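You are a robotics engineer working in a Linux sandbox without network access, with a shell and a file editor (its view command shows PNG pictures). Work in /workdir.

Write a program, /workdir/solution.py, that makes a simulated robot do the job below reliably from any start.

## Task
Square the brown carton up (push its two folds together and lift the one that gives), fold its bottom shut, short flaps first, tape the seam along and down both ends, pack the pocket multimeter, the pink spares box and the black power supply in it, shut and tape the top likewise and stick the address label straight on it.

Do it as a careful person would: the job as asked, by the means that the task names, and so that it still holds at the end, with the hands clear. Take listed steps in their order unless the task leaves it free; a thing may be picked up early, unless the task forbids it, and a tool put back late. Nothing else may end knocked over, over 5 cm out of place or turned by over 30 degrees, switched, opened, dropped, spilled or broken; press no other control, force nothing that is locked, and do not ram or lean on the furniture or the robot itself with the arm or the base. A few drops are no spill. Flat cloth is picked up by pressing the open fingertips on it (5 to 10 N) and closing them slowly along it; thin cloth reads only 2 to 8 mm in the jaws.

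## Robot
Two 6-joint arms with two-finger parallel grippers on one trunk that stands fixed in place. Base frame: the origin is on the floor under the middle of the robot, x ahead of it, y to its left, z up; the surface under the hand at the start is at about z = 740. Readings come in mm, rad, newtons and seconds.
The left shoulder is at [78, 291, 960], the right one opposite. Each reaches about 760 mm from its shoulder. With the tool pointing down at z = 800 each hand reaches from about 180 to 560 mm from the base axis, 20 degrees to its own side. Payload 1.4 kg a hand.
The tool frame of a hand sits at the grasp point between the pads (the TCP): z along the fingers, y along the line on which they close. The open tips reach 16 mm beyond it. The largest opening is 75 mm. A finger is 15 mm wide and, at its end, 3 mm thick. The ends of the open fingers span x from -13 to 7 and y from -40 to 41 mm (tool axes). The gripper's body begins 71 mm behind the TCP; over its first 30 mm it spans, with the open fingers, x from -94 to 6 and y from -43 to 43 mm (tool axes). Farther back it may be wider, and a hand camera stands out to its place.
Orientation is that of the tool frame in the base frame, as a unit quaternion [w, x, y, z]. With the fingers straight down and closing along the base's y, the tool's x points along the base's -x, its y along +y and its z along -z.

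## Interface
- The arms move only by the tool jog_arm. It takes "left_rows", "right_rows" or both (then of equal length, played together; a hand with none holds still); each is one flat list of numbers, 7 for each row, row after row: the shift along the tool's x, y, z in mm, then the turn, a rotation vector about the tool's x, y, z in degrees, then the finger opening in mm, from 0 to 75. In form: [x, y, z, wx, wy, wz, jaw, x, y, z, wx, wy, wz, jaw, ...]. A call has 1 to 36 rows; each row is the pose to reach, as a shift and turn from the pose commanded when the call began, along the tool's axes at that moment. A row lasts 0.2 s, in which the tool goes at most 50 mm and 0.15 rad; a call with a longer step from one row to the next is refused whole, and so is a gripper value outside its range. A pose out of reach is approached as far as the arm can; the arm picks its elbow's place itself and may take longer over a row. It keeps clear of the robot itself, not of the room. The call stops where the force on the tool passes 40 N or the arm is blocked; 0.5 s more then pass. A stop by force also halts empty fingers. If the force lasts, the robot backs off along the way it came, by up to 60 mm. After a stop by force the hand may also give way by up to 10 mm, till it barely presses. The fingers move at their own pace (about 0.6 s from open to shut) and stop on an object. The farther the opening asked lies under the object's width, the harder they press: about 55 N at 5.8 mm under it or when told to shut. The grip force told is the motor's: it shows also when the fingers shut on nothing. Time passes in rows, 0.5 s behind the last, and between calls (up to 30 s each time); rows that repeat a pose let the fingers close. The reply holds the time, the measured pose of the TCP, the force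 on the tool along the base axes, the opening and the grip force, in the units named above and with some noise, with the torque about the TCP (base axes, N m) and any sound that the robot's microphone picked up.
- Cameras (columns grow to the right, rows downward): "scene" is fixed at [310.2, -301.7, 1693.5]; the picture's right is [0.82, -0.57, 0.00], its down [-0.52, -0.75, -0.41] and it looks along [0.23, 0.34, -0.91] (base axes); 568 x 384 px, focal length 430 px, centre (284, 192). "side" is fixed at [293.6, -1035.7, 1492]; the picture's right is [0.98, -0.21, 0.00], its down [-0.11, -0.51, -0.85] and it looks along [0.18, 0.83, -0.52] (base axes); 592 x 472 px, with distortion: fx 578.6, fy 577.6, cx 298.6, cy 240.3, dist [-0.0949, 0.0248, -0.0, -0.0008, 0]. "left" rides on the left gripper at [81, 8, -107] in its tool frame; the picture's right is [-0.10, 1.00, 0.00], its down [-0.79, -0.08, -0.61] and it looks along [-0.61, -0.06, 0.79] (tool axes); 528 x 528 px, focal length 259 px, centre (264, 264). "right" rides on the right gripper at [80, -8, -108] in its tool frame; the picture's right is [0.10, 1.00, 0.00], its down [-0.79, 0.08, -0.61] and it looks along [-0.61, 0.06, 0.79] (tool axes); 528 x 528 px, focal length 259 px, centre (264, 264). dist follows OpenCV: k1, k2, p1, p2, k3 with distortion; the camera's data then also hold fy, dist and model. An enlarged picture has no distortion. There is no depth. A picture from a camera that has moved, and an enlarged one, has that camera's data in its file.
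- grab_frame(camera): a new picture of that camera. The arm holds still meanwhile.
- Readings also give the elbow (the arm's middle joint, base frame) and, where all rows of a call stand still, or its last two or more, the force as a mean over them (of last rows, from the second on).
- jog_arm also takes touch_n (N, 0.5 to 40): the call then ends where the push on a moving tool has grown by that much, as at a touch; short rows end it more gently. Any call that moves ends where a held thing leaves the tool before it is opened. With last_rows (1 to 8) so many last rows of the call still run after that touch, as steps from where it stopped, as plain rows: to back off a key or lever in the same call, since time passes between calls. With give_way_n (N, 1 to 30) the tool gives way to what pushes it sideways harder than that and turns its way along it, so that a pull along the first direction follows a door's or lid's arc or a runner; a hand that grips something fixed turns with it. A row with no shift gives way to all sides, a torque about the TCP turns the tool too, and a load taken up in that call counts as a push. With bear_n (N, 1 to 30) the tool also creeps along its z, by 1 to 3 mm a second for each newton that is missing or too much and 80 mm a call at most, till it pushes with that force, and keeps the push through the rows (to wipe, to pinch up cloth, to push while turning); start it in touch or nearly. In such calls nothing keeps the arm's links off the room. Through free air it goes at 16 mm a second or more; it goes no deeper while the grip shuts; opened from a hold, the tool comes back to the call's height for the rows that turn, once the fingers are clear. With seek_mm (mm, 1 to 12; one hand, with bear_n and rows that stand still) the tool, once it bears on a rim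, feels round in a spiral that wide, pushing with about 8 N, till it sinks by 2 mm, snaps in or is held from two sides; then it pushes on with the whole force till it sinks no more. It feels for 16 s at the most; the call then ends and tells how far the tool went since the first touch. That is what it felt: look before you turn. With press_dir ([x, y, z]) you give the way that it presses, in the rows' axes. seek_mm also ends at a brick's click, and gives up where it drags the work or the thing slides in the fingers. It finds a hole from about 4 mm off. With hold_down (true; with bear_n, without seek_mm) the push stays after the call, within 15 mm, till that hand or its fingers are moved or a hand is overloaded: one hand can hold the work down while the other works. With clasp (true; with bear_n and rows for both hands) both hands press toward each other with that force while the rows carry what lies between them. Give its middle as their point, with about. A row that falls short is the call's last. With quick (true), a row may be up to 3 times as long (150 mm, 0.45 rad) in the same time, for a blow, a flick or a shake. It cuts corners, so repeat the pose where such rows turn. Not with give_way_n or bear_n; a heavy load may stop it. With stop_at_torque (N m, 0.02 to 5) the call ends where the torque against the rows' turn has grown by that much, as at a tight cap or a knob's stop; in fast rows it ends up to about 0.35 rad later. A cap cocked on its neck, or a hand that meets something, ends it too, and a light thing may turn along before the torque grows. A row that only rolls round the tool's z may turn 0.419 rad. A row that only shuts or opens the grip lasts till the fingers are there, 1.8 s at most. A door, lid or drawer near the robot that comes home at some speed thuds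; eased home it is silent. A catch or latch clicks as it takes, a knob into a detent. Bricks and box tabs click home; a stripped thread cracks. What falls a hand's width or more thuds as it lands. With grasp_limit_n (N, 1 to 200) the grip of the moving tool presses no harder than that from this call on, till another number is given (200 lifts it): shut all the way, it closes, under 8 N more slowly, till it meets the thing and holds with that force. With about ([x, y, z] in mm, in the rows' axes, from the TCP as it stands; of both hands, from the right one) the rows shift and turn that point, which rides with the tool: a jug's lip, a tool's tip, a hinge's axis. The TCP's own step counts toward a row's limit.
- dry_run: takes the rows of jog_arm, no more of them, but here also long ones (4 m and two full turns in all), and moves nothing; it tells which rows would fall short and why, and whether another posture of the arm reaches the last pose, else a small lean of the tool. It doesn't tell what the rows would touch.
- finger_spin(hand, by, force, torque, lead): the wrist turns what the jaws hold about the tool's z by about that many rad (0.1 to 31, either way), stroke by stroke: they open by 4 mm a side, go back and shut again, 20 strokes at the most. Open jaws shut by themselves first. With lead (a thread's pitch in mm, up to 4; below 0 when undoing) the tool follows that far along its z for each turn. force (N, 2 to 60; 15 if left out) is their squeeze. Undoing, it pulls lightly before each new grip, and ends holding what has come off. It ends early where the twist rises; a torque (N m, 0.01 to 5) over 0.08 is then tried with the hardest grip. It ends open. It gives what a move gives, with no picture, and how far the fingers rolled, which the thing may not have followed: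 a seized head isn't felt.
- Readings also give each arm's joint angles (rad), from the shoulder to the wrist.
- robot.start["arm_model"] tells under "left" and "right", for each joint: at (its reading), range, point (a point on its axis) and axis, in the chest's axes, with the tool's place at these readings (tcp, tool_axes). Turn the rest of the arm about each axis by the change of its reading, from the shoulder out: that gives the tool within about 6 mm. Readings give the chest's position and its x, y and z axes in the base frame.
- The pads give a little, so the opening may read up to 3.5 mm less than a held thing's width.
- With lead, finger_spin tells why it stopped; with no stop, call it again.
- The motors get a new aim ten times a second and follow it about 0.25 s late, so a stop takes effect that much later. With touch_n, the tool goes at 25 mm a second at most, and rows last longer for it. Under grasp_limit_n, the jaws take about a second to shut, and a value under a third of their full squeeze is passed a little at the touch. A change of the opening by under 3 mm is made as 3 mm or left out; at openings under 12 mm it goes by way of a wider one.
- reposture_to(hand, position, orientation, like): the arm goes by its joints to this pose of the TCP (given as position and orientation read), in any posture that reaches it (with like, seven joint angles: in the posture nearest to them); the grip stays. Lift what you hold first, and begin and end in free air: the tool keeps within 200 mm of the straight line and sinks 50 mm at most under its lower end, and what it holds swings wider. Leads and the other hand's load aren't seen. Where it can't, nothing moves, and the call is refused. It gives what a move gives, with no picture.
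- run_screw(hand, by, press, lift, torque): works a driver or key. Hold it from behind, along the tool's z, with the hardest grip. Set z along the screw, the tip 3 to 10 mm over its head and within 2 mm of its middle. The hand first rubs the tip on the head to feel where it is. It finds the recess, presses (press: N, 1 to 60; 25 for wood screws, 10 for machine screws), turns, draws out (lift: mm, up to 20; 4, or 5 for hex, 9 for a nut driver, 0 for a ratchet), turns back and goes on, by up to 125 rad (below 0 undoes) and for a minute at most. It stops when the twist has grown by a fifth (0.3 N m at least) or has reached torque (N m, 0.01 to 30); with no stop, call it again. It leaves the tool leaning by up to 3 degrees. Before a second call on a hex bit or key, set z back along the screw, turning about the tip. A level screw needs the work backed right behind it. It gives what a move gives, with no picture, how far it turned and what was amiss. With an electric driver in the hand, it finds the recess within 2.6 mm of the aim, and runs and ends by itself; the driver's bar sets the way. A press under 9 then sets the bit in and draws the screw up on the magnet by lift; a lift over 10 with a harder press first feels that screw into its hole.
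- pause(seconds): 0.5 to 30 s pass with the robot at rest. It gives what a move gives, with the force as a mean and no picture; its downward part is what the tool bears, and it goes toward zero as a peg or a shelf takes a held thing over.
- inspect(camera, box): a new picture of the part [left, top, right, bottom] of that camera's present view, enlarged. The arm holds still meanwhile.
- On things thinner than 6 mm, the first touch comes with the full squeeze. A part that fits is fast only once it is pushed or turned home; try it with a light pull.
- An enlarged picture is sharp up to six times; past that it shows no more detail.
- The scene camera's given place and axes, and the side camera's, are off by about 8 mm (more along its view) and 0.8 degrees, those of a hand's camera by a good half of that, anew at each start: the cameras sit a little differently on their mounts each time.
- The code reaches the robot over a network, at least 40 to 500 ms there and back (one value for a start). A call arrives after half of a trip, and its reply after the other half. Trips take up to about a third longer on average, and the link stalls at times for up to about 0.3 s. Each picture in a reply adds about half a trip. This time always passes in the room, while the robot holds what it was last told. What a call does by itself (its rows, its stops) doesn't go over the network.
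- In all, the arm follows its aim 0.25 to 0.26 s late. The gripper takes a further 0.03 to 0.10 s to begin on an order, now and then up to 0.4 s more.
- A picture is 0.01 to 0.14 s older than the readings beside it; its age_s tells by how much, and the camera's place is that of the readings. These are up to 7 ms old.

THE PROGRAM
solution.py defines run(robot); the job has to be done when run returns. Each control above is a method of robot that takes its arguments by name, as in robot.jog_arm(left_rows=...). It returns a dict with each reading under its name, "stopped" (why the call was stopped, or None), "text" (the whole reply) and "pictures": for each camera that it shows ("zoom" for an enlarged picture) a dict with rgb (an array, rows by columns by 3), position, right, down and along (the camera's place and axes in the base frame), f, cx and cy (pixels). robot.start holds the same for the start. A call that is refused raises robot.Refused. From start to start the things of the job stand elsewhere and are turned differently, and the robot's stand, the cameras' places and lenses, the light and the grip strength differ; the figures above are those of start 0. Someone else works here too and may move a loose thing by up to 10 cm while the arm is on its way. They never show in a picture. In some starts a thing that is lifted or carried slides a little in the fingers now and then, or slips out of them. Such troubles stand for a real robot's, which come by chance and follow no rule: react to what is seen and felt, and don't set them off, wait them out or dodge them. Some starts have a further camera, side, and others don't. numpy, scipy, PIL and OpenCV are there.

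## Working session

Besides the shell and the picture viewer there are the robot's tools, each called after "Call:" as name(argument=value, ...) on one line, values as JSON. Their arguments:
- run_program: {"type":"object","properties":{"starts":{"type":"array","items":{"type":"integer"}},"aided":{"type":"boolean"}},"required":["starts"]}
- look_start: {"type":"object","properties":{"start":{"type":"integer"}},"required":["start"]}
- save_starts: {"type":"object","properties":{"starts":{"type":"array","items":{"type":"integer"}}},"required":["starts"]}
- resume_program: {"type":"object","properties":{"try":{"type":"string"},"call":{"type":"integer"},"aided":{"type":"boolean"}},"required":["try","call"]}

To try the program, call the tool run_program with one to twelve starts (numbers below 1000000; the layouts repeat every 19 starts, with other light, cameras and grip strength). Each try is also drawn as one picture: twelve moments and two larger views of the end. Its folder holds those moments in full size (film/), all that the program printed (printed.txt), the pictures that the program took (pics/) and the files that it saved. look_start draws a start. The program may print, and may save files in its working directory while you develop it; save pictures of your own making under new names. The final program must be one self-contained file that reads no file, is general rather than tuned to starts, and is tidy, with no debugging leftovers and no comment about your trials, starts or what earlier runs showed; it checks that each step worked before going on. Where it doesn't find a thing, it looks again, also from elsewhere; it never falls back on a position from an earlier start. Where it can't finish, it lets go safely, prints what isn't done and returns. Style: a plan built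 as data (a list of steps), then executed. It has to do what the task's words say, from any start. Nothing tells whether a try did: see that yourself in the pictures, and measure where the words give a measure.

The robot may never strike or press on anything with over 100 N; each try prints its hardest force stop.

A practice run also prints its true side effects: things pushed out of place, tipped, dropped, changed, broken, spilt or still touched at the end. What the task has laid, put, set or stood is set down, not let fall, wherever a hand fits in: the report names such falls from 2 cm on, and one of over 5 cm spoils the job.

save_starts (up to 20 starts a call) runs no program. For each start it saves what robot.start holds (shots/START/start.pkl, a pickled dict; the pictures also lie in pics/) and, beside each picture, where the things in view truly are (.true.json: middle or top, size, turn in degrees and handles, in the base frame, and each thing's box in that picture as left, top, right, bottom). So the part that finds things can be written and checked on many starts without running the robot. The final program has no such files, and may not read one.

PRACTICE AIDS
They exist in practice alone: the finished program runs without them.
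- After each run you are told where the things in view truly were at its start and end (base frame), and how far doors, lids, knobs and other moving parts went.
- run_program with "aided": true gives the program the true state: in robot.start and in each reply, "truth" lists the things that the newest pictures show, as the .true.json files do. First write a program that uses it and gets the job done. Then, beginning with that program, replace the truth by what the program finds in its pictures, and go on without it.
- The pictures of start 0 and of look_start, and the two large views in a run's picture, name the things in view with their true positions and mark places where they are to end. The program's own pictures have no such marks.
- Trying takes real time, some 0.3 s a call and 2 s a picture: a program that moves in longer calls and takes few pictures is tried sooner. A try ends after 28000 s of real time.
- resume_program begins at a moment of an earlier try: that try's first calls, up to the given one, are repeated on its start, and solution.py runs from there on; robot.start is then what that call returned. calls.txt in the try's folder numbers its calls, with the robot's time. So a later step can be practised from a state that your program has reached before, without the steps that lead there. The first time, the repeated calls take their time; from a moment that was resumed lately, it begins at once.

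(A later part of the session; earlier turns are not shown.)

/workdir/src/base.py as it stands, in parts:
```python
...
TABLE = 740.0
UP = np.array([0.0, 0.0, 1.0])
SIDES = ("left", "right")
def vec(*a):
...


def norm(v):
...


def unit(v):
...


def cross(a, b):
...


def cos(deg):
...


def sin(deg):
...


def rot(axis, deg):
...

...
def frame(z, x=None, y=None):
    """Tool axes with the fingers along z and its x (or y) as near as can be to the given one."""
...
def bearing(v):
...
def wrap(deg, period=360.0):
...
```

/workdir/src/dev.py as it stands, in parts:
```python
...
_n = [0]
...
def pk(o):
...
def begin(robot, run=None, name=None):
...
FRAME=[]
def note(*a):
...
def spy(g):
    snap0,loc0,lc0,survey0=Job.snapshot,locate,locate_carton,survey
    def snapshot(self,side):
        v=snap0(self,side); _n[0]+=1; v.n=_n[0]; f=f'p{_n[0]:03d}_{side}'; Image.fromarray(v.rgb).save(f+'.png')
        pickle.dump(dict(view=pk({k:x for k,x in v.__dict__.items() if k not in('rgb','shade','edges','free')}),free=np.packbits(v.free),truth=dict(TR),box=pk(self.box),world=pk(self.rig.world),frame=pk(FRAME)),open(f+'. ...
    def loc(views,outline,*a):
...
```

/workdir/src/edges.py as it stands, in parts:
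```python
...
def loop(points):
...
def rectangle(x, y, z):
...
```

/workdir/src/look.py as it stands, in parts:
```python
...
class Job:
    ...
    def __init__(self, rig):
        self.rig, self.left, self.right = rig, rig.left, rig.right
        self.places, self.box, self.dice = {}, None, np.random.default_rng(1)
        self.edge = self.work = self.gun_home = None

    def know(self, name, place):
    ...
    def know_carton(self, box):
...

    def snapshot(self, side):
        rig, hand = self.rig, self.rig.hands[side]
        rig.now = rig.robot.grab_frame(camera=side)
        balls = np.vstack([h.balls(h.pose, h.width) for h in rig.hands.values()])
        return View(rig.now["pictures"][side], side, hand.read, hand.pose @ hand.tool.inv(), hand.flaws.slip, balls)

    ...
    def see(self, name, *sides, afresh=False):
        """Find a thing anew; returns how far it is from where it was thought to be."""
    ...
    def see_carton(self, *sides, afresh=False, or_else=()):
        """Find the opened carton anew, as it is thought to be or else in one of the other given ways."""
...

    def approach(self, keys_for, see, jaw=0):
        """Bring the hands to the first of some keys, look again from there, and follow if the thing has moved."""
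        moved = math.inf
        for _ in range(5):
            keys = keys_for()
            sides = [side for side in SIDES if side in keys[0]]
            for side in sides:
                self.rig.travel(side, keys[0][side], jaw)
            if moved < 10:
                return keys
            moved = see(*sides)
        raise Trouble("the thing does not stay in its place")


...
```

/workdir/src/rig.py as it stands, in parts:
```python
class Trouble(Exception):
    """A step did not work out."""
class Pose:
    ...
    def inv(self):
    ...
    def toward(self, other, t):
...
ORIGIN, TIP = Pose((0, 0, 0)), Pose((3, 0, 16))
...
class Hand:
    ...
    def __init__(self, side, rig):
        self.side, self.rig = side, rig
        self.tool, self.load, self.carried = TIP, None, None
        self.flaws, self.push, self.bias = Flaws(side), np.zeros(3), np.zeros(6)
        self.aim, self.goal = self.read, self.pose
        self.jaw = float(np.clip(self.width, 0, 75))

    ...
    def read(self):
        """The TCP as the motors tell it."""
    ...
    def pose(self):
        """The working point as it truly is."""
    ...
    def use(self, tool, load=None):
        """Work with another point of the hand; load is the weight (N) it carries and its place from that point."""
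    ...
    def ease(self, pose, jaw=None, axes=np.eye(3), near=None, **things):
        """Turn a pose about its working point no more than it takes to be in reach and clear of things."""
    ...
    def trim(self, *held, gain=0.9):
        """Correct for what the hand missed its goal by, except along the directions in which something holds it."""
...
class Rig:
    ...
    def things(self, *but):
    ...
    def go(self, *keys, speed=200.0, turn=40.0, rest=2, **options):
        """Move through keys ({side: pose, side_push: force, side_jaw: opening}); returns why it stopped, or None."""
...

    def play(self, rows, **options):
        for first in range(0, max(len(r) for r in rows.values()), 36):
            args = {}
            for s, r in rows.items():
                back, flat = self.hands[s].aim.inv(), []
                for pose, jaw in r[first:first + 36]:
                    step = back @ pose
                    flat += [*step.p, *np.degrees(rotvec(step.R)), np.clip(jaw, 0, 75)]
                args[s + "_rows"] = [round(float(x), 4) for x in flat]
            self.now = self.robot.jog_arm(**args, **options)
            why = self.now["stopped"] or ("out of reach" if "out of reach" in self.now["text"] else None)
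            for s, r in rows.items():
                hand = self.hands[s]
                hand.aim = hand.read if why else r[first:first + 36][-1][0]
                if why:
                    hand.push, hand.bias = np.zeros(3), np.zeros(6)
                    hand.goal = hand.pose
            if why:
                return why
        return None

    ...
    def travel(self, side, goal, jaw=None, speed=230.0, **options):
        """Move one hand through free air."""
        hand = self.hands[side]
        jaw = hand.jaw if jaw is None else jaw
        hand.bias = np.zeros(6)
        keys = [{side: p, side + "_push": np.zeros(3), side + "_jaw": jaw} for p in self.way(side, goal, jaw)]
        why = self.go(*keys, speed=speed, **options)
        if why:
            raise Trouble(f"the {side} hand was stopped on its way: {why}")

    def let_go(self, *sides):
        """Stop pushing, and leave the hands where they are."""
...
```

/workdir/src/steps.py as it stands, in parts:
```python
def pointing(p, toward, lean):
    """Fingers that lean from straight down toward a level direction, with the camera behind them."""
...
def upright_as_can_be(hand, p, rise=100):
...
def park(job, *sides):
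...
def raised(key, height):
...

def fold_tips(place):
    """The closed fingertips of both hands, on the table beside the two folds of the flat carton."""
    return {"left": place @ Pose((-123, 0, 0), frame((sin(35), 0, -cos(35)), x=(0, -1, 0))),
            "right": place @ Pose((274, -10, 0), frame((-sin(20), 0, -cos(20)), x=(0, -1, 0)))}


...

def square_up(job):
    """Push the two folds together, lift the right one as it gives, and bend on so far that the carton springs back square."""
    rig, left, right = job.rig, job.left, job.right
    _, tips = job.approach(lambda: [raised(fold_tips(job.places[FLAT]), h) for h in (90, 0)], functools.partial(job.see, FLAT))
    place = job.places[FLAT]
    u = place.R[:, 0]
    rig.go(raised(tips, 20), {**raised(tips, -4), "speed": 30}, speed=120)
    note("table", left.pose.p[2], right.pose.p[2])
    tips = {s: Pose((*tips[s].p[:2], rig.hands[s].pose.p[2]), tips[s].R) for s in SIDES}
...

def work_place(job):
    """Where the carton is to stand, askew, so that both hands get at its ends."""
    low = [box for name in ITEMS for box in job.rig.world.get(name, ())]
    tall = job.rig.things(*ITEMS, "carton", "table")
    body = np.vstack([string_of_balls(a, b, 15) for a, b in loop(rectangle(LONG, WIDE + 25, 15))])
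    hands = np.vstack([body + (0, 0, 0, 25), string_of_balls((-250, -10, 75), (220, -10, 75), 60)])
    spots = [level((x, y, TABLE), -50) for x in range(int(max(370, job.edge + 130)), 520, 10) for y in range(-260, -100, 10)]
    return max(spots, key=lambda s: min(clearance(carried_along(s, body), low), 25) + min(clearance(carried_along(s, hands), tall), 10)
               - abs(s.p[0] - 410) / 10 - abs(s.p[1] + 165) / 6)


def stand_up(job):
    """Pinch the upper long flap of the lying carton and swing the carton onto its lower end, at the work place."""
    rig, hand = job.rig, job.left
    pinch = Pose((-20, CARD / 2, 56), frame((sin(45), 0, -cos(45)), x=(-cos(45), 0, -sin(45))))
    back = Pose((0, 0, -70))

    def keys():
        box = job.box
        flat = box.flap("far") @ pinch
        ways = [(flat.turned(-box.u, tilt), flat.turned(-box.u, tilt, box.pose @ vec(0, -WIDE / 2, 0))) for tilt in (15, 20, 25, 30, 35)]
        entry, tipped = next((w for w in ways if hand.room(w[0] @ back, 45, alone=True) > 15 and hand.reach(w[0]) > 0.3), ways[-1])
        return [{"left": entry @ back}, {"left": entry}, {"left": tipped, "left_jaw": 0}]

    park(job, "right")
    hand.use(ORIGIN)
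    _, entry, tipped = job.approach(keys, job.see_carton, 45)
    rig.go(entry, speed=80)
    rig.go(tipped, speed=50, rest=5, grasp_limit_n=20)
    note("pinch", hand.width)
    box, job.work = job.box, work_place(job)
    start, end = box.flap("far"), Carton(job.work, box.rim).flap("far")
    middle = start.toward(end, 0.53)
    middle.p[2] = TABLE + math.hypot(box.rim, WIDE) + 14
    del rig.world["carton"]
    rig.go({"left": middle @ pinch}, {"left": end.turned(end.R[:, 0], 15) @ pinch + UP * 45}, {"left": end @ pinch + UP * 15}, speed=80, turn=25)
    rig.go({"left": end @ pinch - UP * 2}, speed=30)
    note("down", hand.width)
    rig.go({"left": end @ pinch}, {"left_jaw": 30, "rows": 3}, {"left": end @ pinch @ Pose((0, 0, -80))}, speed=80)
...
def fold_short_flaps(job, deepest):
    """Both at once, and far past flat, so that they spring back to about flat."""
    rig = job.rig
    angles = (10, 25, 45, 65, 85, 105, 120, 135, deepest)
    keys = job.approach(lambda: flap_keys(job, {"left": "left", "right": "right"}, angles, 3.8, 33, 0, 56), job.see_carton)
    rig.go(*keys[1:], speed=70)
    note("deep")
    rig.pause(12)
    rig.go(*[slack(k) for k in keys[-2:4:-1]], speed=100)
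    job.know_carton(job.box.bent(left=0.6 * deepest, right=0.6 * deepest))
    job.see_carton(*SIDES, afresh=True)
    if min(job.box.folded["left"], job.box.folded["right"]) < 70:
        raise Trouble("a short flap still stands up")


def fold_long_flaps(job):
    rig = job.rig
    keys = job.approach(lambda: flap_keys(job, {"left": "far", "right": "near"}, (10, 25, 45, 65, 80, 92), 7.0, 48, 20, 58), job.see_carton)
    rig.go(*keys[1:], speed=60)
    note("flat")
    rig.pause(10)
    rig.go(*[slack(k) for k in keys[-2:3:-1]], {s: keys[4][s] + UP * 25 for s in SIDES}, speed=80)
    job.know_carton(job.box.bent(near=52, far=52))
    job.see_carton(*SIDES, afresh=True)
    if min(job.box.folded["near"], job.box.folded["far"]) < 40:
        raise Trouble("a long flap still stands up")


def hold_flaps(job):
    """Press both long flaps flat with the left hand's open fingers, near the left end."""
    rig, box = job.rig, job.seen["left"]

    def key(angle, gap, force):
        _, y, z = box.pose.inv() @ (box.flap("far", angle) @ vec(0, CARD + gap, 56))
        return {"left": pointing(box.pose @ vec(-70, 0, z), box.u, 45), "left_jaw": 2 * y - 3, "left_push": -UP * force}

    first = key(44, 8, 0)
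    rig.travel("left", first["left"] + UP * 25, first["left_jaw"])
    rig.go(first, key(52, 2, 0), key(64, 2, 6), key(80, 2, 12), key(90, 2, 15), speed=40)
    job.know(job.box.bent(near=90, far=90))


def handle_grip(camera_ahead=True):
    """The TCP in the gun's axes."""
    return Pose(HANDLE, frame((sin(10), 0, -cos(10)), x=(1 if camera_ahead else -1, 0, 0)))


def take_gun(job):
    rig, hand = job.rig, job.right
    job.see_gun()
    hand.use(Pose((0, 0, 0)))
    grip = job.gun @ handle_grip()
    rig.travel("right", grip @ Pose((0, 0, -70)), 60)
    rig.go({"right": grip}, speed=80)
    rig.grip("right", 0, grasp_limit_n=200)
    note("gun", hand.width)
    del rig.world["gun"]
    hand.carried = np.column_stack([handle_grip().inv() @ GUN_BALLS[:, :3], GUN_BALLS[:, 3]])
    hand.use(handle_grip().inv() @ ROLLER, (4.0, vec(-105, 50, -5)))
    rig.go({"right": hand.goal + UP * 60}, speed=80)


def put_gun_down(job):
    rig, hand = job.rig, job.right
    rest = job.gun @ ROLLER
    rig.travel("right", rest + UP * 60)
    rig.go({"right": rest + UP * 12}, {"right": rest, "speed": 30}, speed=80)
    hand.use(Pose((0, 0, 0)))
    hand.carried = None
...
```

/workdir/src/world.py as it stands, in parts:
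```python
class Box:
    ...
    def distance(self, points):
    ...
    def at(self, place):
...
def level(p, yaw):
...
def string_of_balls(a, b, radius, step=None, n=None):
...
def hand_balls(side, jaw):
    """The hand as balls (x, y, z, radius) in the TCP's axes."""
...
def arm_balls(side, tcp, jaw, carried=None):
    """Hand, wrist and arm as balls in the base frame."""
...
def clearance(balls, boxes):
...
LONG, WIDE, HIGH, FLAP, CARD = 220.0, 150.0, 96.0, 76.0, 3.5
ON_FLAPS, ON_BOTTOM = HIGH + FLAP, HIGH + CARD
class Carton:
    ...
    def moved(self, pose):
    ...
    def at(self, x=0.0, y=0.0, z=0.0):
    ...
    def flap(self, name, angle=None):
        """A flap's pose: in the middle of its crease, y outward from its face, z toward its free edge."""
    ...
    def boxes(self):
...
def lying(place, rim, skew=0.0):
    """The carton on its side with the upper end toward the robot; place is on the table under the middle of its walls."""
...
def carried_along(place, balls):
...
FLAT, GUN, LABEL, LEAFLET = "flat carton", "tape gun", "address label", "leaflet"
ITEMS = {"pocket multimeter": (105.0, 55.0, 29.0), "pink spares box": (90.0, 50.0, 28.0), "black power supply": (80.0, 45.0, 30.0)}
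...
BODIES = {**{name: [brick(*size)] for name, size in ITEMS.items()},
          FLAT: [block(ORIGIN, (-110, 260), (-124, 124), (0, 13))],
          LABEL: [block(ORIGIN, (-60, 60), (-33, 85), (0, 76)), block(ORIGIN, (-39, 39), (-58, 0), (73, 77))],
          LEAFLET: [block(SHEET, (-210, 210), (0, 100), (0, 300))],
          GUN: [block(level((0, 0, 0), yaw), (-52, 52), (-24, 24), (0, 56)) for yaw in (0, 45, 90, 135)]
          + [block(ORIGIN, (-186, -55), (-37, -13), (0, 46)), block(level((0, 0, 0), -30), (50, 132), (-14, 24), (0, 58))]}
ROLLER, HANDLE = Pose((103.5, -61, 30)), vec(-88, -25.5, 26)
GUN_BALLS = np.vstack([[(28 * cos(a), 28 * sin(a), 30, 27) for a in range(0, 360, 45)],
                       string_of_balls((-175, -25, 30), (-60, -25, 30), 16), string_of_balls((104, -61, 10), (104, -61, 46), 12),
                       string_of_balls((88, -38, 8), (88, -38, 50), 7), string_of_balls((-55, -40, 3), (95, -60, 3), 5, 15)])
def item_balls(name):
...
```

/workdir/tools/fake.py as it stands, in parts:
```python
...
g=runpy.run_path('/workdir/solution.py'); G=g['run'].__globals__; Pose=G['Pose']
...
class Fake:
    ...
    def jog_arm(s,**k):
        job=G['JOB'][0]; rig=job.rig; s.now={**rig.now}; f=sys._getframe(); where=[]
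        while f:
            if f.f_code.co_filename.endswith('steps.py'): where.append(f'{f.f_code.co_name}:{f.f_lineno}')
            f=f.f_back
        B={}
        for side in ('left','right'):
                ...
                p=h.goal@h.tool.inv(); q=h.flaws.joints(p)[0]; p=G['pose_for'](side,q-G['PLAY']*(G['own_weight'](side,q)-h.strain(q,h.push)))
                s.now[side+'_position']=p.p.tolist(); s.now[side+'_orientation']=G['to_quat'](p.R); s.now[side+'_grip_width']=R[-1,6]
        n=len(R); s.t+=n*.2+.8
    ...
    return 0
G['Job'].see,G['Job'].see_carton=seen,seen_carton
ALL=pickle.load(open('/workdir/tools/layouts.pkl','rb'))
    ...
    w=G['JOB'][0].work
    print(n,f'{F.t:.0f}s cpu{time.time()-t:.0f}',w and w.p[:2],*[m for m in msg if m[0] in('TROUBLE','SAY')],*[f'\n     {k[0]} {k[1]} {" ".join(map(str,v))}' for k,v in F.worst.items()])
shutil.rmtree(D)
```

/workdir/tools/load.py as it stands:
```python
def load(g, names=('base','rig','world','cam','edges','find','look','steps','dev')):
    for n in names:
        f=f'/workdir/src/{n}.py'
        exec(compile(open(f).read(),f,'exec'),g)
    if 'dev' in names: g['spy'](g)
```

```bash
cd /workdir
cp src/steps.py /tmp/w/steps_c6.py && python3 - <<'E'
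import re
s=open('/workdir/src/steps.py').read()
head=s[:s.index('def fold_tips')]
mid=s[s.index('def square_up'):s.index('def work_place')]
stand=s[s.index('def stand_up'):s.index('def hold_flaps')]
new_a='''def fence(x, y, z, radius):
    return np.vstack([string_of_balls(a, b, radius, 22) for a, b in loop(rectangle(x, y, z))])


def fold_tips(place):
    """The closed fingertips of both hands, on the table beside the two folds of the flat carton."""
    return {"left": place @ Pose((-123, 0, 0), frame((sin(35), 0, -cos(35)), x=(0, -1, 0)) @ rot((0, 1, 0), -20)),
            "right": place @ Pose((274, -5, 0), frame((-sin(20), 0, -cos(20)), x=(0, -1, 0)) @ rot((0, 1, 0), -12))}


FLAT_RIM = fence(370, 248, 8, 2) + (75, 0, 0, 0)
FLAT_ROOM = np.vstack([FLAT_RIM] + [carried_along(tip @ TIP.inv(), hand_balls(side, 0)) for side, tip in fold_tips(ORIGIN).items()])
WORK_ROOM = np.vstack([fence(LONG, WIDE + 25, 20, 35), string_of_balls((-250, -10, 75), (220, -10, 75), 60)])
LYING = level((0, 15, 0), -25)


def flat_place(job, *but):
    """Where the flat carton is handy to both arms, with room for the hands at its folds and a free way there."""
    now, others = job.places[FLAT], job.rig.things(FLAT, "table", *but)
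    spots = [level((x, y, TABLE), yaw) for x in range(int(max(340, job.edge + 75)), 500, 15)
             for y in range(-260, -60, 12) for yaw in range(-110, -60, 10)]

    def merit(spot):
        tips = fold_tips(spot)
        reach = min(job.left.reach(tips["left"] + spot.R @ vec(85, 0, 173)), *(job.right.reach(tips["right"] + UP * h) for h in (0, 90)))
        handy = -abs(spot.p[0] - 400) / 12 - abs(spot.p[1] + 140) / 20 - abs(bearing(spot.R[:, 0]) + 85) / 6
        return min(clearance(carried_along(spot, FLAT_ROOM), others), 20) + 100 * min(reach, 0.3) + handy + 4 * (spot is now)

    at_first = min(clearance(carried_along(now, FLAT_RIM), others), 8)
    free = lambda spot: all(clearance(carried_along(now.toward(spot, k / 5), FLAT_RIM), others) > at_first - 6 for k in range(1, 5))
    return next(filter(free, sorted(spots + [now], key=merit, reverse=True)))


def share_out_table(job):
    """Choose where the carton is to be worked on, askew, so that both hands get at its ends, and what has to stay free for that."""
    fixed = job.rig.things(*ITEMS, FLAT, GUN, "table")
    spots = [level((x, y, TABLE), -50) for x in range(int(max(370, job.edge + 110)), 520, 10) for y in range(-260, -100, 10)]
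    job.work = max(spots, key=lambda s: min(clearance(carried_along(s, WORK_ROOM), fixed), 10) - norm(s.p[:2] - (410, -165)) / 6)
    now, flat = job.places[FLAT], flat_place(job, *ITEMS)
    job.kept_free = np.vstack([carried_along(job.work, WORK_ROOM), carried_along(job.work @ LYING, fence(LONG, 2 * FLAP + HIGH, 20, 20)),
                               carried_along(flat, FLAT_ROOM + (0, 0, 0, 15)), carried_along(now.toward(flat, 0.5), FLAT_RIM)])


def grip_room(hand, name, tcp):
    """How comfortably (1: just enough) the hand gets to this grip on a thing and up from it."""
    poses = [p @ hand.tool for p in (tcp, tcp + UP * 80)]
    room = min(hand.reach(p) for p in poses) / 0.15
    return room if room < 1 else min([room] + [hand.room(p, HOLDS[name].opening, but=(name, "table"), alone=True) / 8 for p in poses])


def pick_up(job, hand, name, grip):
    rig, side, hold = job.rig, hand.side, HOLDS[name]

    def keys():
        tcp = job.places[name] @ grip
        if grip_room(hand, name, tcp) < 0.5:
            raise Trouble(f"the {name} has been moved")
        return [{side: tcp + UP * h, side + "_jaw": hold.opening, "speed": v} for h, v in ((80, 100), (25, 100), (0, 50))]

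    park(job, "right" if side == "left" else "left")
    hand.use(ORIGIN)
    rig.move(*job.approach(keys, functools.partial(job.see, name))[1:])
    rig.grip(side, 0, grasp_limit_n=hold.force)
    note("took", name, hand.width)
    if abs(hand.width - hold.width) > 8:
        raise Trouble(f"the {name} is not in the fingers")
    job.hold(hand, name, grip)
    rig.move({side: hand.goal + UP * 70}, speed=90)
    job.see_held(hand)


def release(job, hand, opening):
    """Open the fingers where they are; the thing stays behind."""
    place = hand.pose @ HOLDS[hand.held].point.inv()
    hand.held = hand.carried = None
    hand.use(ORIGIN)
    job.rig.go({hand.side: hand.goal}, {hand.side + "_jaw": opening, "rows": 4}, rest=0)
    return place


def put_down(job, hand, place):
    rig, name = job.rig, hand.held
    rest = place @ HOLDS[name].point
    rig.travel(hand.side, rest + UP * 70)
    job.see_held(hand)
    rig.move({hand.side: rest + UP * 15}, {hand.side: rest, "speed": 35}, speed=100)
    release(job, hand, HOLDS[name].opening)
    rig.move({hand.side: hand.goal + UP * 80}, speed=100)
    hand.use(TIP)
    job.know(name, place)
    job.see(name, hand.side)


def shift(job, name, ways, spots):
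    """Move a thing to the first of some places that one of the ways (hand, grip) to take it allows."""
    others = job.rig.things(name, "table")
    spots = list(itertools.islice((s for s in spots if clearance(carried_along(s, HOLDS[name].balls), others) > 20), 80))
    for hand, grip in ways:
        if grip_room(hand, name, job.places[name] @ grip) > 1:
            for spot in spots:
                if grip_room(hand, name, spot @ grip) > 1.5:
                    pick_up(job, hand, name, grip)
                    return put_down(job, hand, spot)
    raise Trouble(f"the {name} is out of reach")


def spots_near(job, name, ys, yaws):
    """Places on the table, the nearest to where a thing is first."""
    now = job.places[name]
    spots = [level((x, y, TABLE), yaw) for x in range(int(job.edge) + 60, 600, 25) for y in range(*ys, 25) for yaw in yaws]
    return sorted(spots, key=lambda s: norm(s.p - now.p) + abs(wrap(bearing(s.R[:, 0]) - bearing(now.R[:, 0]))) / 2)


def aside(job, name, place):
    return clearance(job.kept_free, [b.at(place) for b in BODIES[name]])


def item_grip(name, lean, along=0, tilt=0, turn=0):
    """The TCP in an item's axes, with the fingertips just clear of the table."""
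    height = 6 + 16 * cos(lean) + 8 * sin(abs(lean)) + (ITEMS[name][1] / 2 + 10) * sin(abs(tilt))
    return level((0, 0, 0), turn) @ Pose((along, 0, height), rot((1, 0, 0), tilt) @ frame((sin(lean), 0, -cos(lean)), x=(-1, 0, 0)))


def shift_item(job, name, good):
    ways = [(hand, item_grip(name, lean, 0, tilt, turn)) for tilt in (0, 8, -8, 16, -16, 24, -24) for lean in (0, 15, -15, 30, -30, 45, -45)
            for turn in (0, 180) for hand in (job.left, job.right)]
    shift(job, name, ways, filter(good, spots_near(job, name, (-400, 300), range(0, 360, 20))))


def make_room(job):
    """Move the items aside that lie in the way of the work."""
    for name in sorted(ITEMS, key=lambda name: job.places[name].p[0]):
        if aside(job, name, job.places[name]) < 0:
            shift_item(job, name, lambda spot: aside(job, name, spot) > 15)


def handle_grip(lean=10, camera=1):
    """The TCP in the gun's axes; for taping, the camera is on the side of its nose."""
    return Pose(HANDLE, frame((sin(lean), 0, -cos(lean)), x=(camera, 0, 0)))


def shift_gun(job, spots):
    shift(job, GUN, [(job.right, handle_grip(lean, -1)) for lean in (10, 20, 30, 40)], spots)


def lay_gun_ready(job):
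    """Turn the gun so that the right hand can take it the way it has to for taping."""
    ready = lambda spot, margin: grip_room(job.right, GUN, spot @ handle_grip()) > 1 + margin / 20 and aside(job, GUN, spot) > margin
    if not ready(job.places[GUN], 0):
        shift_gun(job, (s for s in spots_near(job, GUN, (-640, -350), range(0, 100, 10)) if ready(s, 15)))


def return_gun(job):
    if max(np.divide(job.places[GUN].gap(job.gun_home), (20, 12))) > 1:
        near = [job.gun_home @ level((x, y, 0), 0) for x, y in ((0, 0), (-15, 0), (0, -15), (0, 15), (-30, 0))]
        shift_gun(job, near)


def slide_flat_carton(job):
    rig = job.rig

    def tips(place):
        return {hand.side: upright_as_can_be(hand, place @ vec(x, 0, 10)) for hand, x in ((job.left, -55), (job.right, 190))}

    if flat_place(job) is job.places[FLAT]:
        return
    _, on = job.approach(lambda: [raised(tips(job.places[FLAT]), 110), tips(job.places[FLAT])], functools.partial(job.see, FLAT))
    start, end = job.places[FLAT], flat_place(job)
    rig.move(raised(on, 15), {**raised(on, -5), "speed": 40}, speed=120)
    for part in (0, 0.5, 1, 1):
        key = tips(start.toward(end, part))
        key = {s: Pose((*key[s].p[:2], rig.hands[s].pose.p[2]), key[s].R) for s in SIDES}
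        rig.move({**key, "left_push": -UP * 4, "right_push": -UP * 4}, speed=60, rest=1)
        for hand in rig.hands.values() if part else ():
            hand.trim(UP)
    note("drag")
    rig.let_go(*SIDES)
    rig.move(raised(key, 110), speed=120)
    job.know(FLAT, end)
    job.see(FLAT, *SIDES)


'''
stand=stand.replace("box, job.work = job.box, work_place(job)","box = job.box").replace('''return [{"left": entry @ back}, {''','''return [{"left": entry @ back, "left_jaw": 45}, {''').replace("job.see_carton, 45)","job.see_carton)")
stand=stand.replace('''def fold_long_flaps(job):''','''def tuck_far_flap(job):
    """The long flaps would catch on short ones that stand proud: keep those down, and bend the far flap over them."""
    rig = job.rig
    pinch = Pose((-78, CARD / 2, 45), frame((sin(65), 0, -cos(65)), x=(-cos(65), 0, -sin(65))))
    back = Pose((0, 0, -70))

    def keys():
        tips, jaws = pointing(job.box.at(0, -34, -9), job.box.t, 22), job.box.flap("far") @ pinch
        return [{"left": jaws @ back, "left_jaw": 30, "right": tips + UP * 110, "right_jaw": 75},
                {"left": jaws, "right": tips + UP * 35}, {"right": tips, "speed": 40}]

    above, beside, down = job.approach(keys, job.see_carton)
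    bent = lambda angle: job.box.flap("far", angle) @ pinch
    rig.move(beside, down, {"left_jaw": 0, "rows": 5}, speed=80, grasp_limit_n=25)
    note("held", job.left.width)
    rig.move(*[{"left": bent(angle), "left_push": -UP * 3} for angle in (20, 40, 62)], turn=20, rest=15)
    note("tucked")
    rig.move({"left": bent(35), "left_push": UP * 0}, {"left_jaw": 22, "rows": 3}, {"left": bent(35) @ back, "right": above["right"]}, speed=90)
    job.know_carton(job.box.bent(far=30, left=89, right=89))
    job.see_carton(*SIDES, afresh=True)
    if job.box.folded["far"] < 12:
        raise Trouble("the far flap did not bend")


def fold_long_flaps(job):''')
new_b='''def hold_flaps(job):
    """Press both long flaps flat with the left hand's open fingers, near the left end."""
    def key(angle, gap, force):
        box = job.box
        _, y, z = box.pose.inv() @ (box.flap("far", angle) @ vec(0, CARD + gap, 56))
        return {"left": pointing(box.pose @ vec(-70, 0, z), box.u, 45), "left_jaw": 2 * y - 3, "left_push": -UP * force}

    job.approach(lambda: [{**key(44, 8, 0), **raised(key(44, 8, 0), 40)}], job.see_carton)
    job.rig.move(key(44, 8, 0), key(52, 2, 0), key(64, 2, 6), key(80, 2, 12), key(90, 2, 15), speed=40)
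    job.know_carton(job.box.bent(near=90, far=90))


def hold_aside(job):
    """Take the left hand off the seam and let it steady the carton from the far side."""
    rig, box = job.rig, job.box
    fingers = unit(box.u * 0.58 - box.t - UP)
    hold = Pose(box.at(-75, 55, CARD), rot(fingers, -45) @ frame(fingers, x=-box.u))
    rig.move({"left": job.left.goal + UP * 8, "left_push": UP * 0}, {"left": job.left.goal + UP * 35 - box.u * 15}, speed=60)
    rig.travel("left", hold + UP * 35, 0)
    rig.move({"left": hold - UP * 3}, {"left_push": -UP * 19}, speed=50)


def roller_at(box, x, z, tilt):
    """The roller's pose in the plane of the seam; at tilt 0 the gun's nose points down, at more toward the carton's left."""
    return Pose(box.at(x, 0, z), frame(-box.t, x=-UP * cos(tilt) - box.u * sin(tilt)))


def tape(job):
    """One strip: up the right end, along the seam and down the left end."""
    rig, gun = job.rig, job.right
    wall, top, leg = LONG / 2 + CARD + 12, CARD + 12, -54

    def key(x, z, tilt, push=(0, 0)):
        return {"right": roller_at(job.box, x, z, tilt), "right_push": job.box.u * push[0] + UP * push[1]}

    def roll(*keys):
        rig.move(*keys, speed=40, rest=1)
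        x, y, z = job.box.pose.inv() @ gun.pose.p - UP * job.box.rim
        note("tape", vec(x, y, z))
        return x, z

    lay_gun_ready(job)
    pick_up(job, gun, GUN, handle_grip())
    rig.travel("right", roller_at(job.box, wall + 50, 20, 12))
    hold_flaps(job)
    job.see_held(gun)
    roll(key(wall + 30, leg, 12), key(wall + 8, leg, 12))
    roll(key(wall - 4, leg, 12), key(wall - 4, leg, 12, (-5, 0)))
    on_wall, _ = roll(key(wall - 4, -14, 12, (-5, 0)))
    for z in range(-6, 40, 5):
        if roll(key(wall - 4, z, 12, (-5, 0)))[0] < on_wall - 14:
            break
    roll(key(100, top, 8, (-3, -8)))
    roll(key(55, top, -5, (-2.5, -9)), key(15, top, -10, (-2.5, -9)))
    hold_aside(job)
    _, on_top = roll(key(-45, top, -28, (-2, -9)), key(-90, top, -50, (-1.5, -7)))
    for x in range(-98, -190, -7):
        if roll(key(x, top, -58, (-1.5, -7)))[1] < on_top - 10:
            break
    roll(key(2 - wall, -8, -58), key(2 - wall, -8, -58, (6.5, 0)))
    roll(key(2 - wall, leg, -58, (6.5, 0)))
    roll(key(-wall - 15, leg - 2, -50), key(-wall - 30, leg - 4, -30), key(-wall - 80, leg - 4, -20))
    rig.move({"right": gun.goal + UP * 110}, speed=120)
    rig.move({"left": job.left.goal + UP * 10, "left_push": UP * 0}, {"left": job.left.goal @ Pose((0, 0, -60))}, speed=80)
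    put_down(job, gun, job.places[GUN])
    job.see_carton(*SIDES, afresh=True)
    if min(job.box.folded["near"], job.box.folded["far"]) < 78:
        raise Trouble("the tape does not hold")


CLASP = vec(0, -30, 82)


def clasp_keys(job, stages):
    """Keys for the closed fingertips of both hands at the carton's end walls; a stage is (carton, gap, force)."""
    keys = []
    for box, gap, force in stages:
        key = {}
        for side, s in zip(SIDES, (1, -1)):
            want = pointing(box.pose @ CLASP - box.u * s * (LONG / 2 + CARD + max(gap, 2)), box.u * s, 66)
            want = job.rig.hands[side].ease(want, 0, near=keys[-1][side] if keys else None, carton=box.boxes())
            key[side], key[side + "_push"] = want - box.u * s * min(gap - 2, 0), box.u * s * force
        keys.append(key)
    return keys


def lay_down(job):
    """Clasp the carton by its ends and roll it over its far edge onto its side."""
    rig, end = job.rig, lying(job.work @ LYING, ON_BOTTOM)
    job.approach(lambda: clasp_keys(job, [(job.box, 40, 0)]), job.see_carton)
    box, pivot = job.box, vec(0, WIDE / 2 + CARD, 0)
    first, last = box.pose @ CLASP, end.pose @ Pose((0, 0, ON_BOTTOM + FLAP), rot((1, 0, 0), 180)) @ CLASP

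    def rolled(angle, rise):
        R = rot(UP, bearing(box.u) + wrap(bearing(end.u) - bearing(box.u)) * angle / 90) @ rot((-1, 0, 0), angle)
        ahead = unit(cross(UP, R[:, 0])) * 35 * np.interp(angle, (0, 35, 68, 90), (0, -1, 1, 0))
        point = (first + (last - first) * angle / 90 + ahead) * vec(1, 1, 0) + UP * (TABLE + (R @ (CLASP - pivot))[2] + rise)
        return box.moved(Pose(point - R @ CLASP, R))

    keys = clasp_keys(job, [(box, 15, 0), (box, -4, 0), (box, -4, 7)] + [(rolled(a, 0), -4, 7) for a in (18, 35, 52, 68, 80, 90)]
                      + [(rolled(90, -3), -4, 7), (rolled(90, -3), 0, 0), (rolled(90, 0), 30, 0)])
    rig.move(*keys[:3], speed=40)
    note("clasp")
    for part in (keys[3:5], keys[5:9], keys[9:]):
        rig.move(*part, speed=60, turn=20)
        note("roll")
    job.know_carton(end)
    job.see_carton(*SIDES, afresh=True)


SLOTS = {"pocket multimeter": dict(x=-10, row=1, lean=-8, along=0),
         "pink spares box": dict(x=54, row=-1, lean=32, along=0),
         "black power supply": dict(x=-32, row=-1, lean=-16, along=20)}


def packing_grip(job, name, place):
    grips = [item_grip(name, SLOTS[name]["lean"], SLOTS[name]["along"], turn=turn) for turn in (0, 180)]
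    return max(((grip_room(job.right, name, place @ g), g) for g in grips), key=lambda g: g[0])


def pack(job, name):
    """The right hand lays an item on the carton's floor; if need be, the item is first brought to where that hand gets at it."""
    rig, hand, slot = job.rig, job.right, SLOTS[name]
    if packing_grip(job, name, job.places[name])[0] < 1:
        shift_item(job, name, lambda spot: packing_grip(job, name, spot)[0] > 1.8)
    grip = packing_grip(job, name, job.places[name])[1]
    pick_up(job, hand, name, grip)
    turn = level((0, 0, 0), 0 if grip.R[0, 0] < 0 else 180)
    first, row = math.copysign(16, slot["lean"]), slot["row"] * (WIDE / 2 - ITEMS[name][1] / 2 - 10)

    def key(x, y, z, tilt):
        return {"right": job.box.pose @ Pose((slot["x"] + x - slot["along"], y, 2 * CARD + z), rot((1, 0, 0), tilt)) @ turn}

    job.approach(lambda: [key(first, 0, 200, 10)], job.see_carton)
    job.see_held(hand)
    way = [key(first, 0, 190, 10), key(first, 0, 70, 4), key(-first / 4, 0, 62, 4), key(0, 0, 42, 0), key(0, row, 40, 14 * slot["row"])]
    for k in way:
        rig.move(k, speed=70)
        note("in")
    rig.move(key(0, row, 6, 14 * slot["row"]), speed=40)
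    note("down", hand.width)
    job.check_held(hand)
    back = hand.tool.inv()
    release(job, hand, ITEMS[name][1] + 8)
    rig.move(*[{"right": k["right"] @ back} for k in way[::-1]], speed=90)
    note("out")
    hand.use(TIP)
    del job.places[name]
'''
out=head+new_a+(mid+stand).replace("rig.go(","rig.move(")+new_b
open('/workdir/src/steps.py','w').write(out)

s=open('/workdir/src/rig.py').read()
s=s.replace("self.tool, self.load, self.carried = TIP, None, None","self.tool, self.load, self.held, self.carried = TIP, None, None, None")
s=s.replace('''    def play(self, rows''','''    def move(self, *keys, **options):
        why = self.go(*keys, **options)
        if why:
            raise Trouble(f"a hand was stopped: {why}")

    def play(self, rows''')
s=s.replace('''        why = self.go(*keys, speed=speed, **options)
        if why:
            raise Trouble(f"the {side} hand was stopped on its way: {why}")
''','''        self.move(*keys, speed=speed, **options)
''')
open('/workdir/src/rig.py','w').write(s)

s=open('/workdir/src/world.py').read()
s=s.replace("ROLLER, HANDLE = Pose((103.5, -61, 30)), vec","ROLLER, HANDLE = Pose((103.5, -61, 30)), vec")
s+='''

# How a thing is held: its width at the grip, the opening and the force for it, its shape, its working point and its load.
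Hold = collections.namedtuple("Hold", "width opening force balls point load")
HOLDS = {**{name: Hold(size[1] - 2, size[1] + 20, 22, item_balls(name), ORIGIN, (1.0, UP * 15)) for name, size in ITEMS.items()},
         GUN: Hold(22, 60, 200, GUN_BALLS, ROLLER, (4.0, vec(-105, 50, -5)))}
'''
open('/workdir/src/world.py','w').write(s)
s=open('/workdir/src/base.py').read()
open('/workdir/src/base.py','w').write("import collections\n"+s)

s=open('/workdir/src/look.py').read()
s=s.replace("self.edge = self.work = self.gun_home = None","self.edge = self.work = self.kept_free = self.gun_home = None")
s=s.replace('''    def snapshot(self, side):
        rig, hand = self.rig, self.rig.hands[side]
        rig.now = rig.robot.grab_frame(camera=side)
        balls = np.vstack([h.balls(h.pose, h.width) for h in rig.hands.values()])
''','''    def hold(self, hand, name, grip):
        """The hand has a thing in its fingers; grip is the TCP in the thing's axes."""
        self.rig.world.pop(name, None)
        hand.held, hand.carried = name, carried_along(grip.inv(), HOLDS[name].balls)
        hand.use(grip.inv() @ HOLDS[name].point, HOLDS[name].load)

    def check_held(self, hand):
        if hand.width < HOLDS[hand.held].width - 10:
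            raise Trouble(f"the {hand.held} has slipped out of the fingers")

    def see_held(self, hand):
        """Find how the thing lies in the fingers now."""
        view = self.snapshot(hand.side, bare=True)
        self.check_held(hand)

    def snapshot(self, side, bare=False):
        rig, hand = self.rig, self.rig.hands[side]
        rig.now = rig.robot.grab_frame(camera=side)
        balls = np.vstack([arm_balls(h.side, h.pose @ h.tool.inv(), h.width, None if bare else h.carried) for h in rig.hands.values()])
''')
s=s.replace("def approach(self, keys_for, see, jaw=0):","def approach(self, keys_for, see):").replace("self.rig.travel(side, keys[0][side], jaw)",'''self.rig.travel(side, keys[0][side], keys[0].get(side + "_jaw", 0))''')
open('/workdir/src/look.py','w').write(s)

s=open('/workdir/src/dev.py').read()
s=s.replace("def snapshot(self,side):\n        v=snap0(self,side); _n[0]+=1; v.n=_n[0]; f=f'p{_n[0]:03d}_{side}'","def snapshot(self,side,bare=False):\n        v=snap0(self,side,bare); _n[0]+=1; v.n=_n[0]; f=f'p{_n[0]:03d}_{\"held_\" if bare else \"\"}{side}'")
s=s.replace("world=pk(self.rig.world),frame=pk(FRAME)),open(f+","world=pk(self.rig.world),frame=pk(FRAME),hands=pk(self.rig.hands),now={k:x for k,x in self.rig.now.items() if k!='pictures'},places=pk(self.places)),open(f+")
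open('/workdir/src/dev.py','w').write(s)
s=open('/workdir/tools/fake.py').read()
s=s.replace("s.now[side+'_grip_width']=R[-1,6]","s.now[side+'_grip_width']=R[-1,6] if R[-1,6] else next((G['HOLDS'][n].width for n,q in job.places.items() if n in G['HOLDS'] and (h.held==n or n in rig.world and min(b.distance((h.goal@h.tool.inv()).p) for b in rig.world[n])<12)),3)")
s=s.replace("G['Job'].see,G['Job'].see_carton=seen,seen_carton","G['Job'].see,G['Job'].see_carton,G['Job'].see_held=seen,seen_carton,lambda *a:None")
s=s.replace("w and w.p[:2],","w and w.p[:2],''.join(a[0][0] for a in msg if a[0]=='pick'),")
open('/workdir/tools/fake.py','w').write(s)
E
cat > solution.py <<'E'
import sys; sys.path.insert(0,'/workdir/tools')
from load import load; load(globals())
M,P,S=ITEMS
STEPS=[('survey','survey'),('share','share_out_table'),('gun','lay_gun_ready'),('room','make_room'),('slid','slide_flat_carton'),('square','square_up'),('stood','stand_up'),('short','fold_short_flaps',155),('tuck','tuck_far_flap'),('long','fold_long_flaps'),
('tape','tape'),('laid','lay_down'),('up','stand_up'),('pm','pack',M),('pp','pack',P),('ps','pack',S),('short2','fold_short_flaps',143),('tuck2','tuck_far_flap'),('long2','fold_long_flaps'),('tape2','tape'),('back','return_gun')]
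def run(robot):
    play(begin(robot),STEPS)
E
(python3 tools/fake.py 0 1 2 > /tmp/w/f1 2>&1 & python3 tools/fake.py 3 4 5 > /tmp/w/f2 2>&1; wait); cat /tmp/w/f1 /tmp/w/f2 | cut -c1-150
```

```text
0 945s cpu30 [ 410. -170.]  
     roll:390 r hits stand -3
1 942s cpu28 [ 410. -170.]  
     hold_aside:373 l hits address label -6 
     roll:390 r hits stand -3 
     tape:417 l hits address label 1
2 640s cpu24 [ 420. -170.]  ('TROUBLE', 'ps', Trouble('the black power supply is out of reach'))
3 992s cpu29 [ 410. -170.]  
     pick_up:97 r hits address label 0 
     roll:390 r hits stand -3
4 1015s cpu27 [ 390. -180.]  
     stand_up:270 l hits stand 1 
     put_down:113 arms -8 
     tuck_far_flap:332 l hits stand 3 
     hold_aside:373 l hits address label -6 
     roll:390 r hits stand -10 
     tape:417 l hits address label -3
5 1007s cpu27 [ 410. -170.]  
     slide_flat_carton:196 arms -67 
     hold_aside:373 l hits address label -7 
     roll:390 r hits stand -3 
     tape:417 l hits address label -2 
     put_down:113 arms 0
```

```bash
cd /workdir && ls -d runs/* | tail -2 && wc -l src/steps.py && (python3 tools/fake.py 6 7 8 9 10 11 12 > /tmp/w/f1 2>&1 & python3 tools/fake.py 13 14 15 16 17 18 > /tmp/w/f2 2>&1; wait); cat /tmp/w/f1 /tmp/w/f2 | cut -c1-150
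```

```text
runs/046_start18
runs/046_start5
501 src/steps.py
6 955s cpu27 [ 390. -170.]  
     put_down:113 arms -6 
     tuck_far_flap:332 l hits stand 3 
     roll:390 r hits stand -9
7 950s cpu31 [ 410. -170.]  
     roll:390 r hits stand -3
8 945s cpu33 [ 410. -170.]  
     roll:390 r hits stand -3 
     put_down:113 arms 1
9 966s cpu33 [ 410. -170.]  
     pick_up:97 r hits address label -2 
     hold_aside:373 l hits address label -5 
     roll:390 r hits stand -3 
     tape:417 l hits address label 2
10 936s cpu30 [ 410. -170.]  
     roll:390 r hits stand -3
11 512s cpu24 [ 390. -200.]  ('TROUBLE', 'pm', Trouble('the pocket multimeter is out of reach')) 
     fold_long_flaps:347 arms -1 
     put_down:113 arms -3
12 1007s cpu30 [ 445. -170.]  
     hold_aside:372 l reach 0.0 [28 72 14 85 41 37] 
     hold_aside:373 l reach -0.01 [28 77 14 81 47 35] 
     tape:417 l reach -0.05 [23 72 14 91 40 29] 
     tape:419 l reach -0.01 [24 69 17 89 43 27]
13 997s cpu28 [ 430. -170.]  
     hold_aside:372 l reach 0.03 [29 67 23 80 41 38] 
     tape:417 l reach -0.05 [24 71 14 91 41 30] 
     tape:419 l reach -0.01 [25 69 17 89 43 29] 
     pick_up:91 r reach 0.03 [ 23  66  24  64  56 -57]
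14 6s cpu1 [ 406. -170.]  ('TROUBLE', 'gun', Trouble('the tape gun is out of reach'))
15 656s cpu24 [ 455. -170.]  ('TROUBLE', 'ps', Trouble('the black power supply is out of reach')) 
     hold_aside:372 l reach 0.0 [27 72 14 86 41 36] 
     hold_aside:373 l reach -0.01 [27 77 14 82 47 34] 
     tape:417 l reach -0.06 [23 72 14 91 40 28] 
     tape:419 l reach -0.02 [24 70 16 89 43 27]
16 982s cpu32 [ 410. -170.]  
     roll:390 r hits stand -3
17 995s cpu33 [ 410. -170.]  
     roll:390 r hits stand -3
18 1017s cpu27 [ 400. -160.]  
     put_down:113 arms -1 
     roll:390 r hits stand -9
```

```bash
cd /workdir && cat > solution.py <<'E'
import sys; sys.path.insert(0,'/workdir/tools')
from load import load; load(globals())
M,P,S=ITEMS
STEPS=[('survey','survey'),('share','share_out_table'),('gun','lay_gun_ready'),('room','make_room'),('slid','slide_flat_carton'),('square','square_up'),('stood','stand_up'),('short','fold_short_flaps',143),('tuck','tuck_far_flap'),('long','fold_long_flaps'),
('tape','tape'),('laid','lay_down'),('up','stand_up'),('pm','pack',M),('pp','pack',P),('ps','pack',S),('short2','fold_short_flaps',143),('tuck2','tuck_far_flap'),('long2','fold_long_flaps'),('tape2','tape'),('back','return_gun')]
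def run(robot):
    play(begin(robot),STEPS)
E
cat > tools/logs.sh <<'E'
#!/bin/bash
# logs.sh RUN [grep pattern]: the logs of a run
for d in /workdir/runs/$1*; do echo "== ${d##*/}"; grep -E "${2:-.}" $d/log.txt | cut -c1-${W:-170} | tail -${N:-200}; grep -A14 Traceback $d/printed.txt | tail -5; done
E
chmod +x tools/logs.sh
```

```text
(no output)
```

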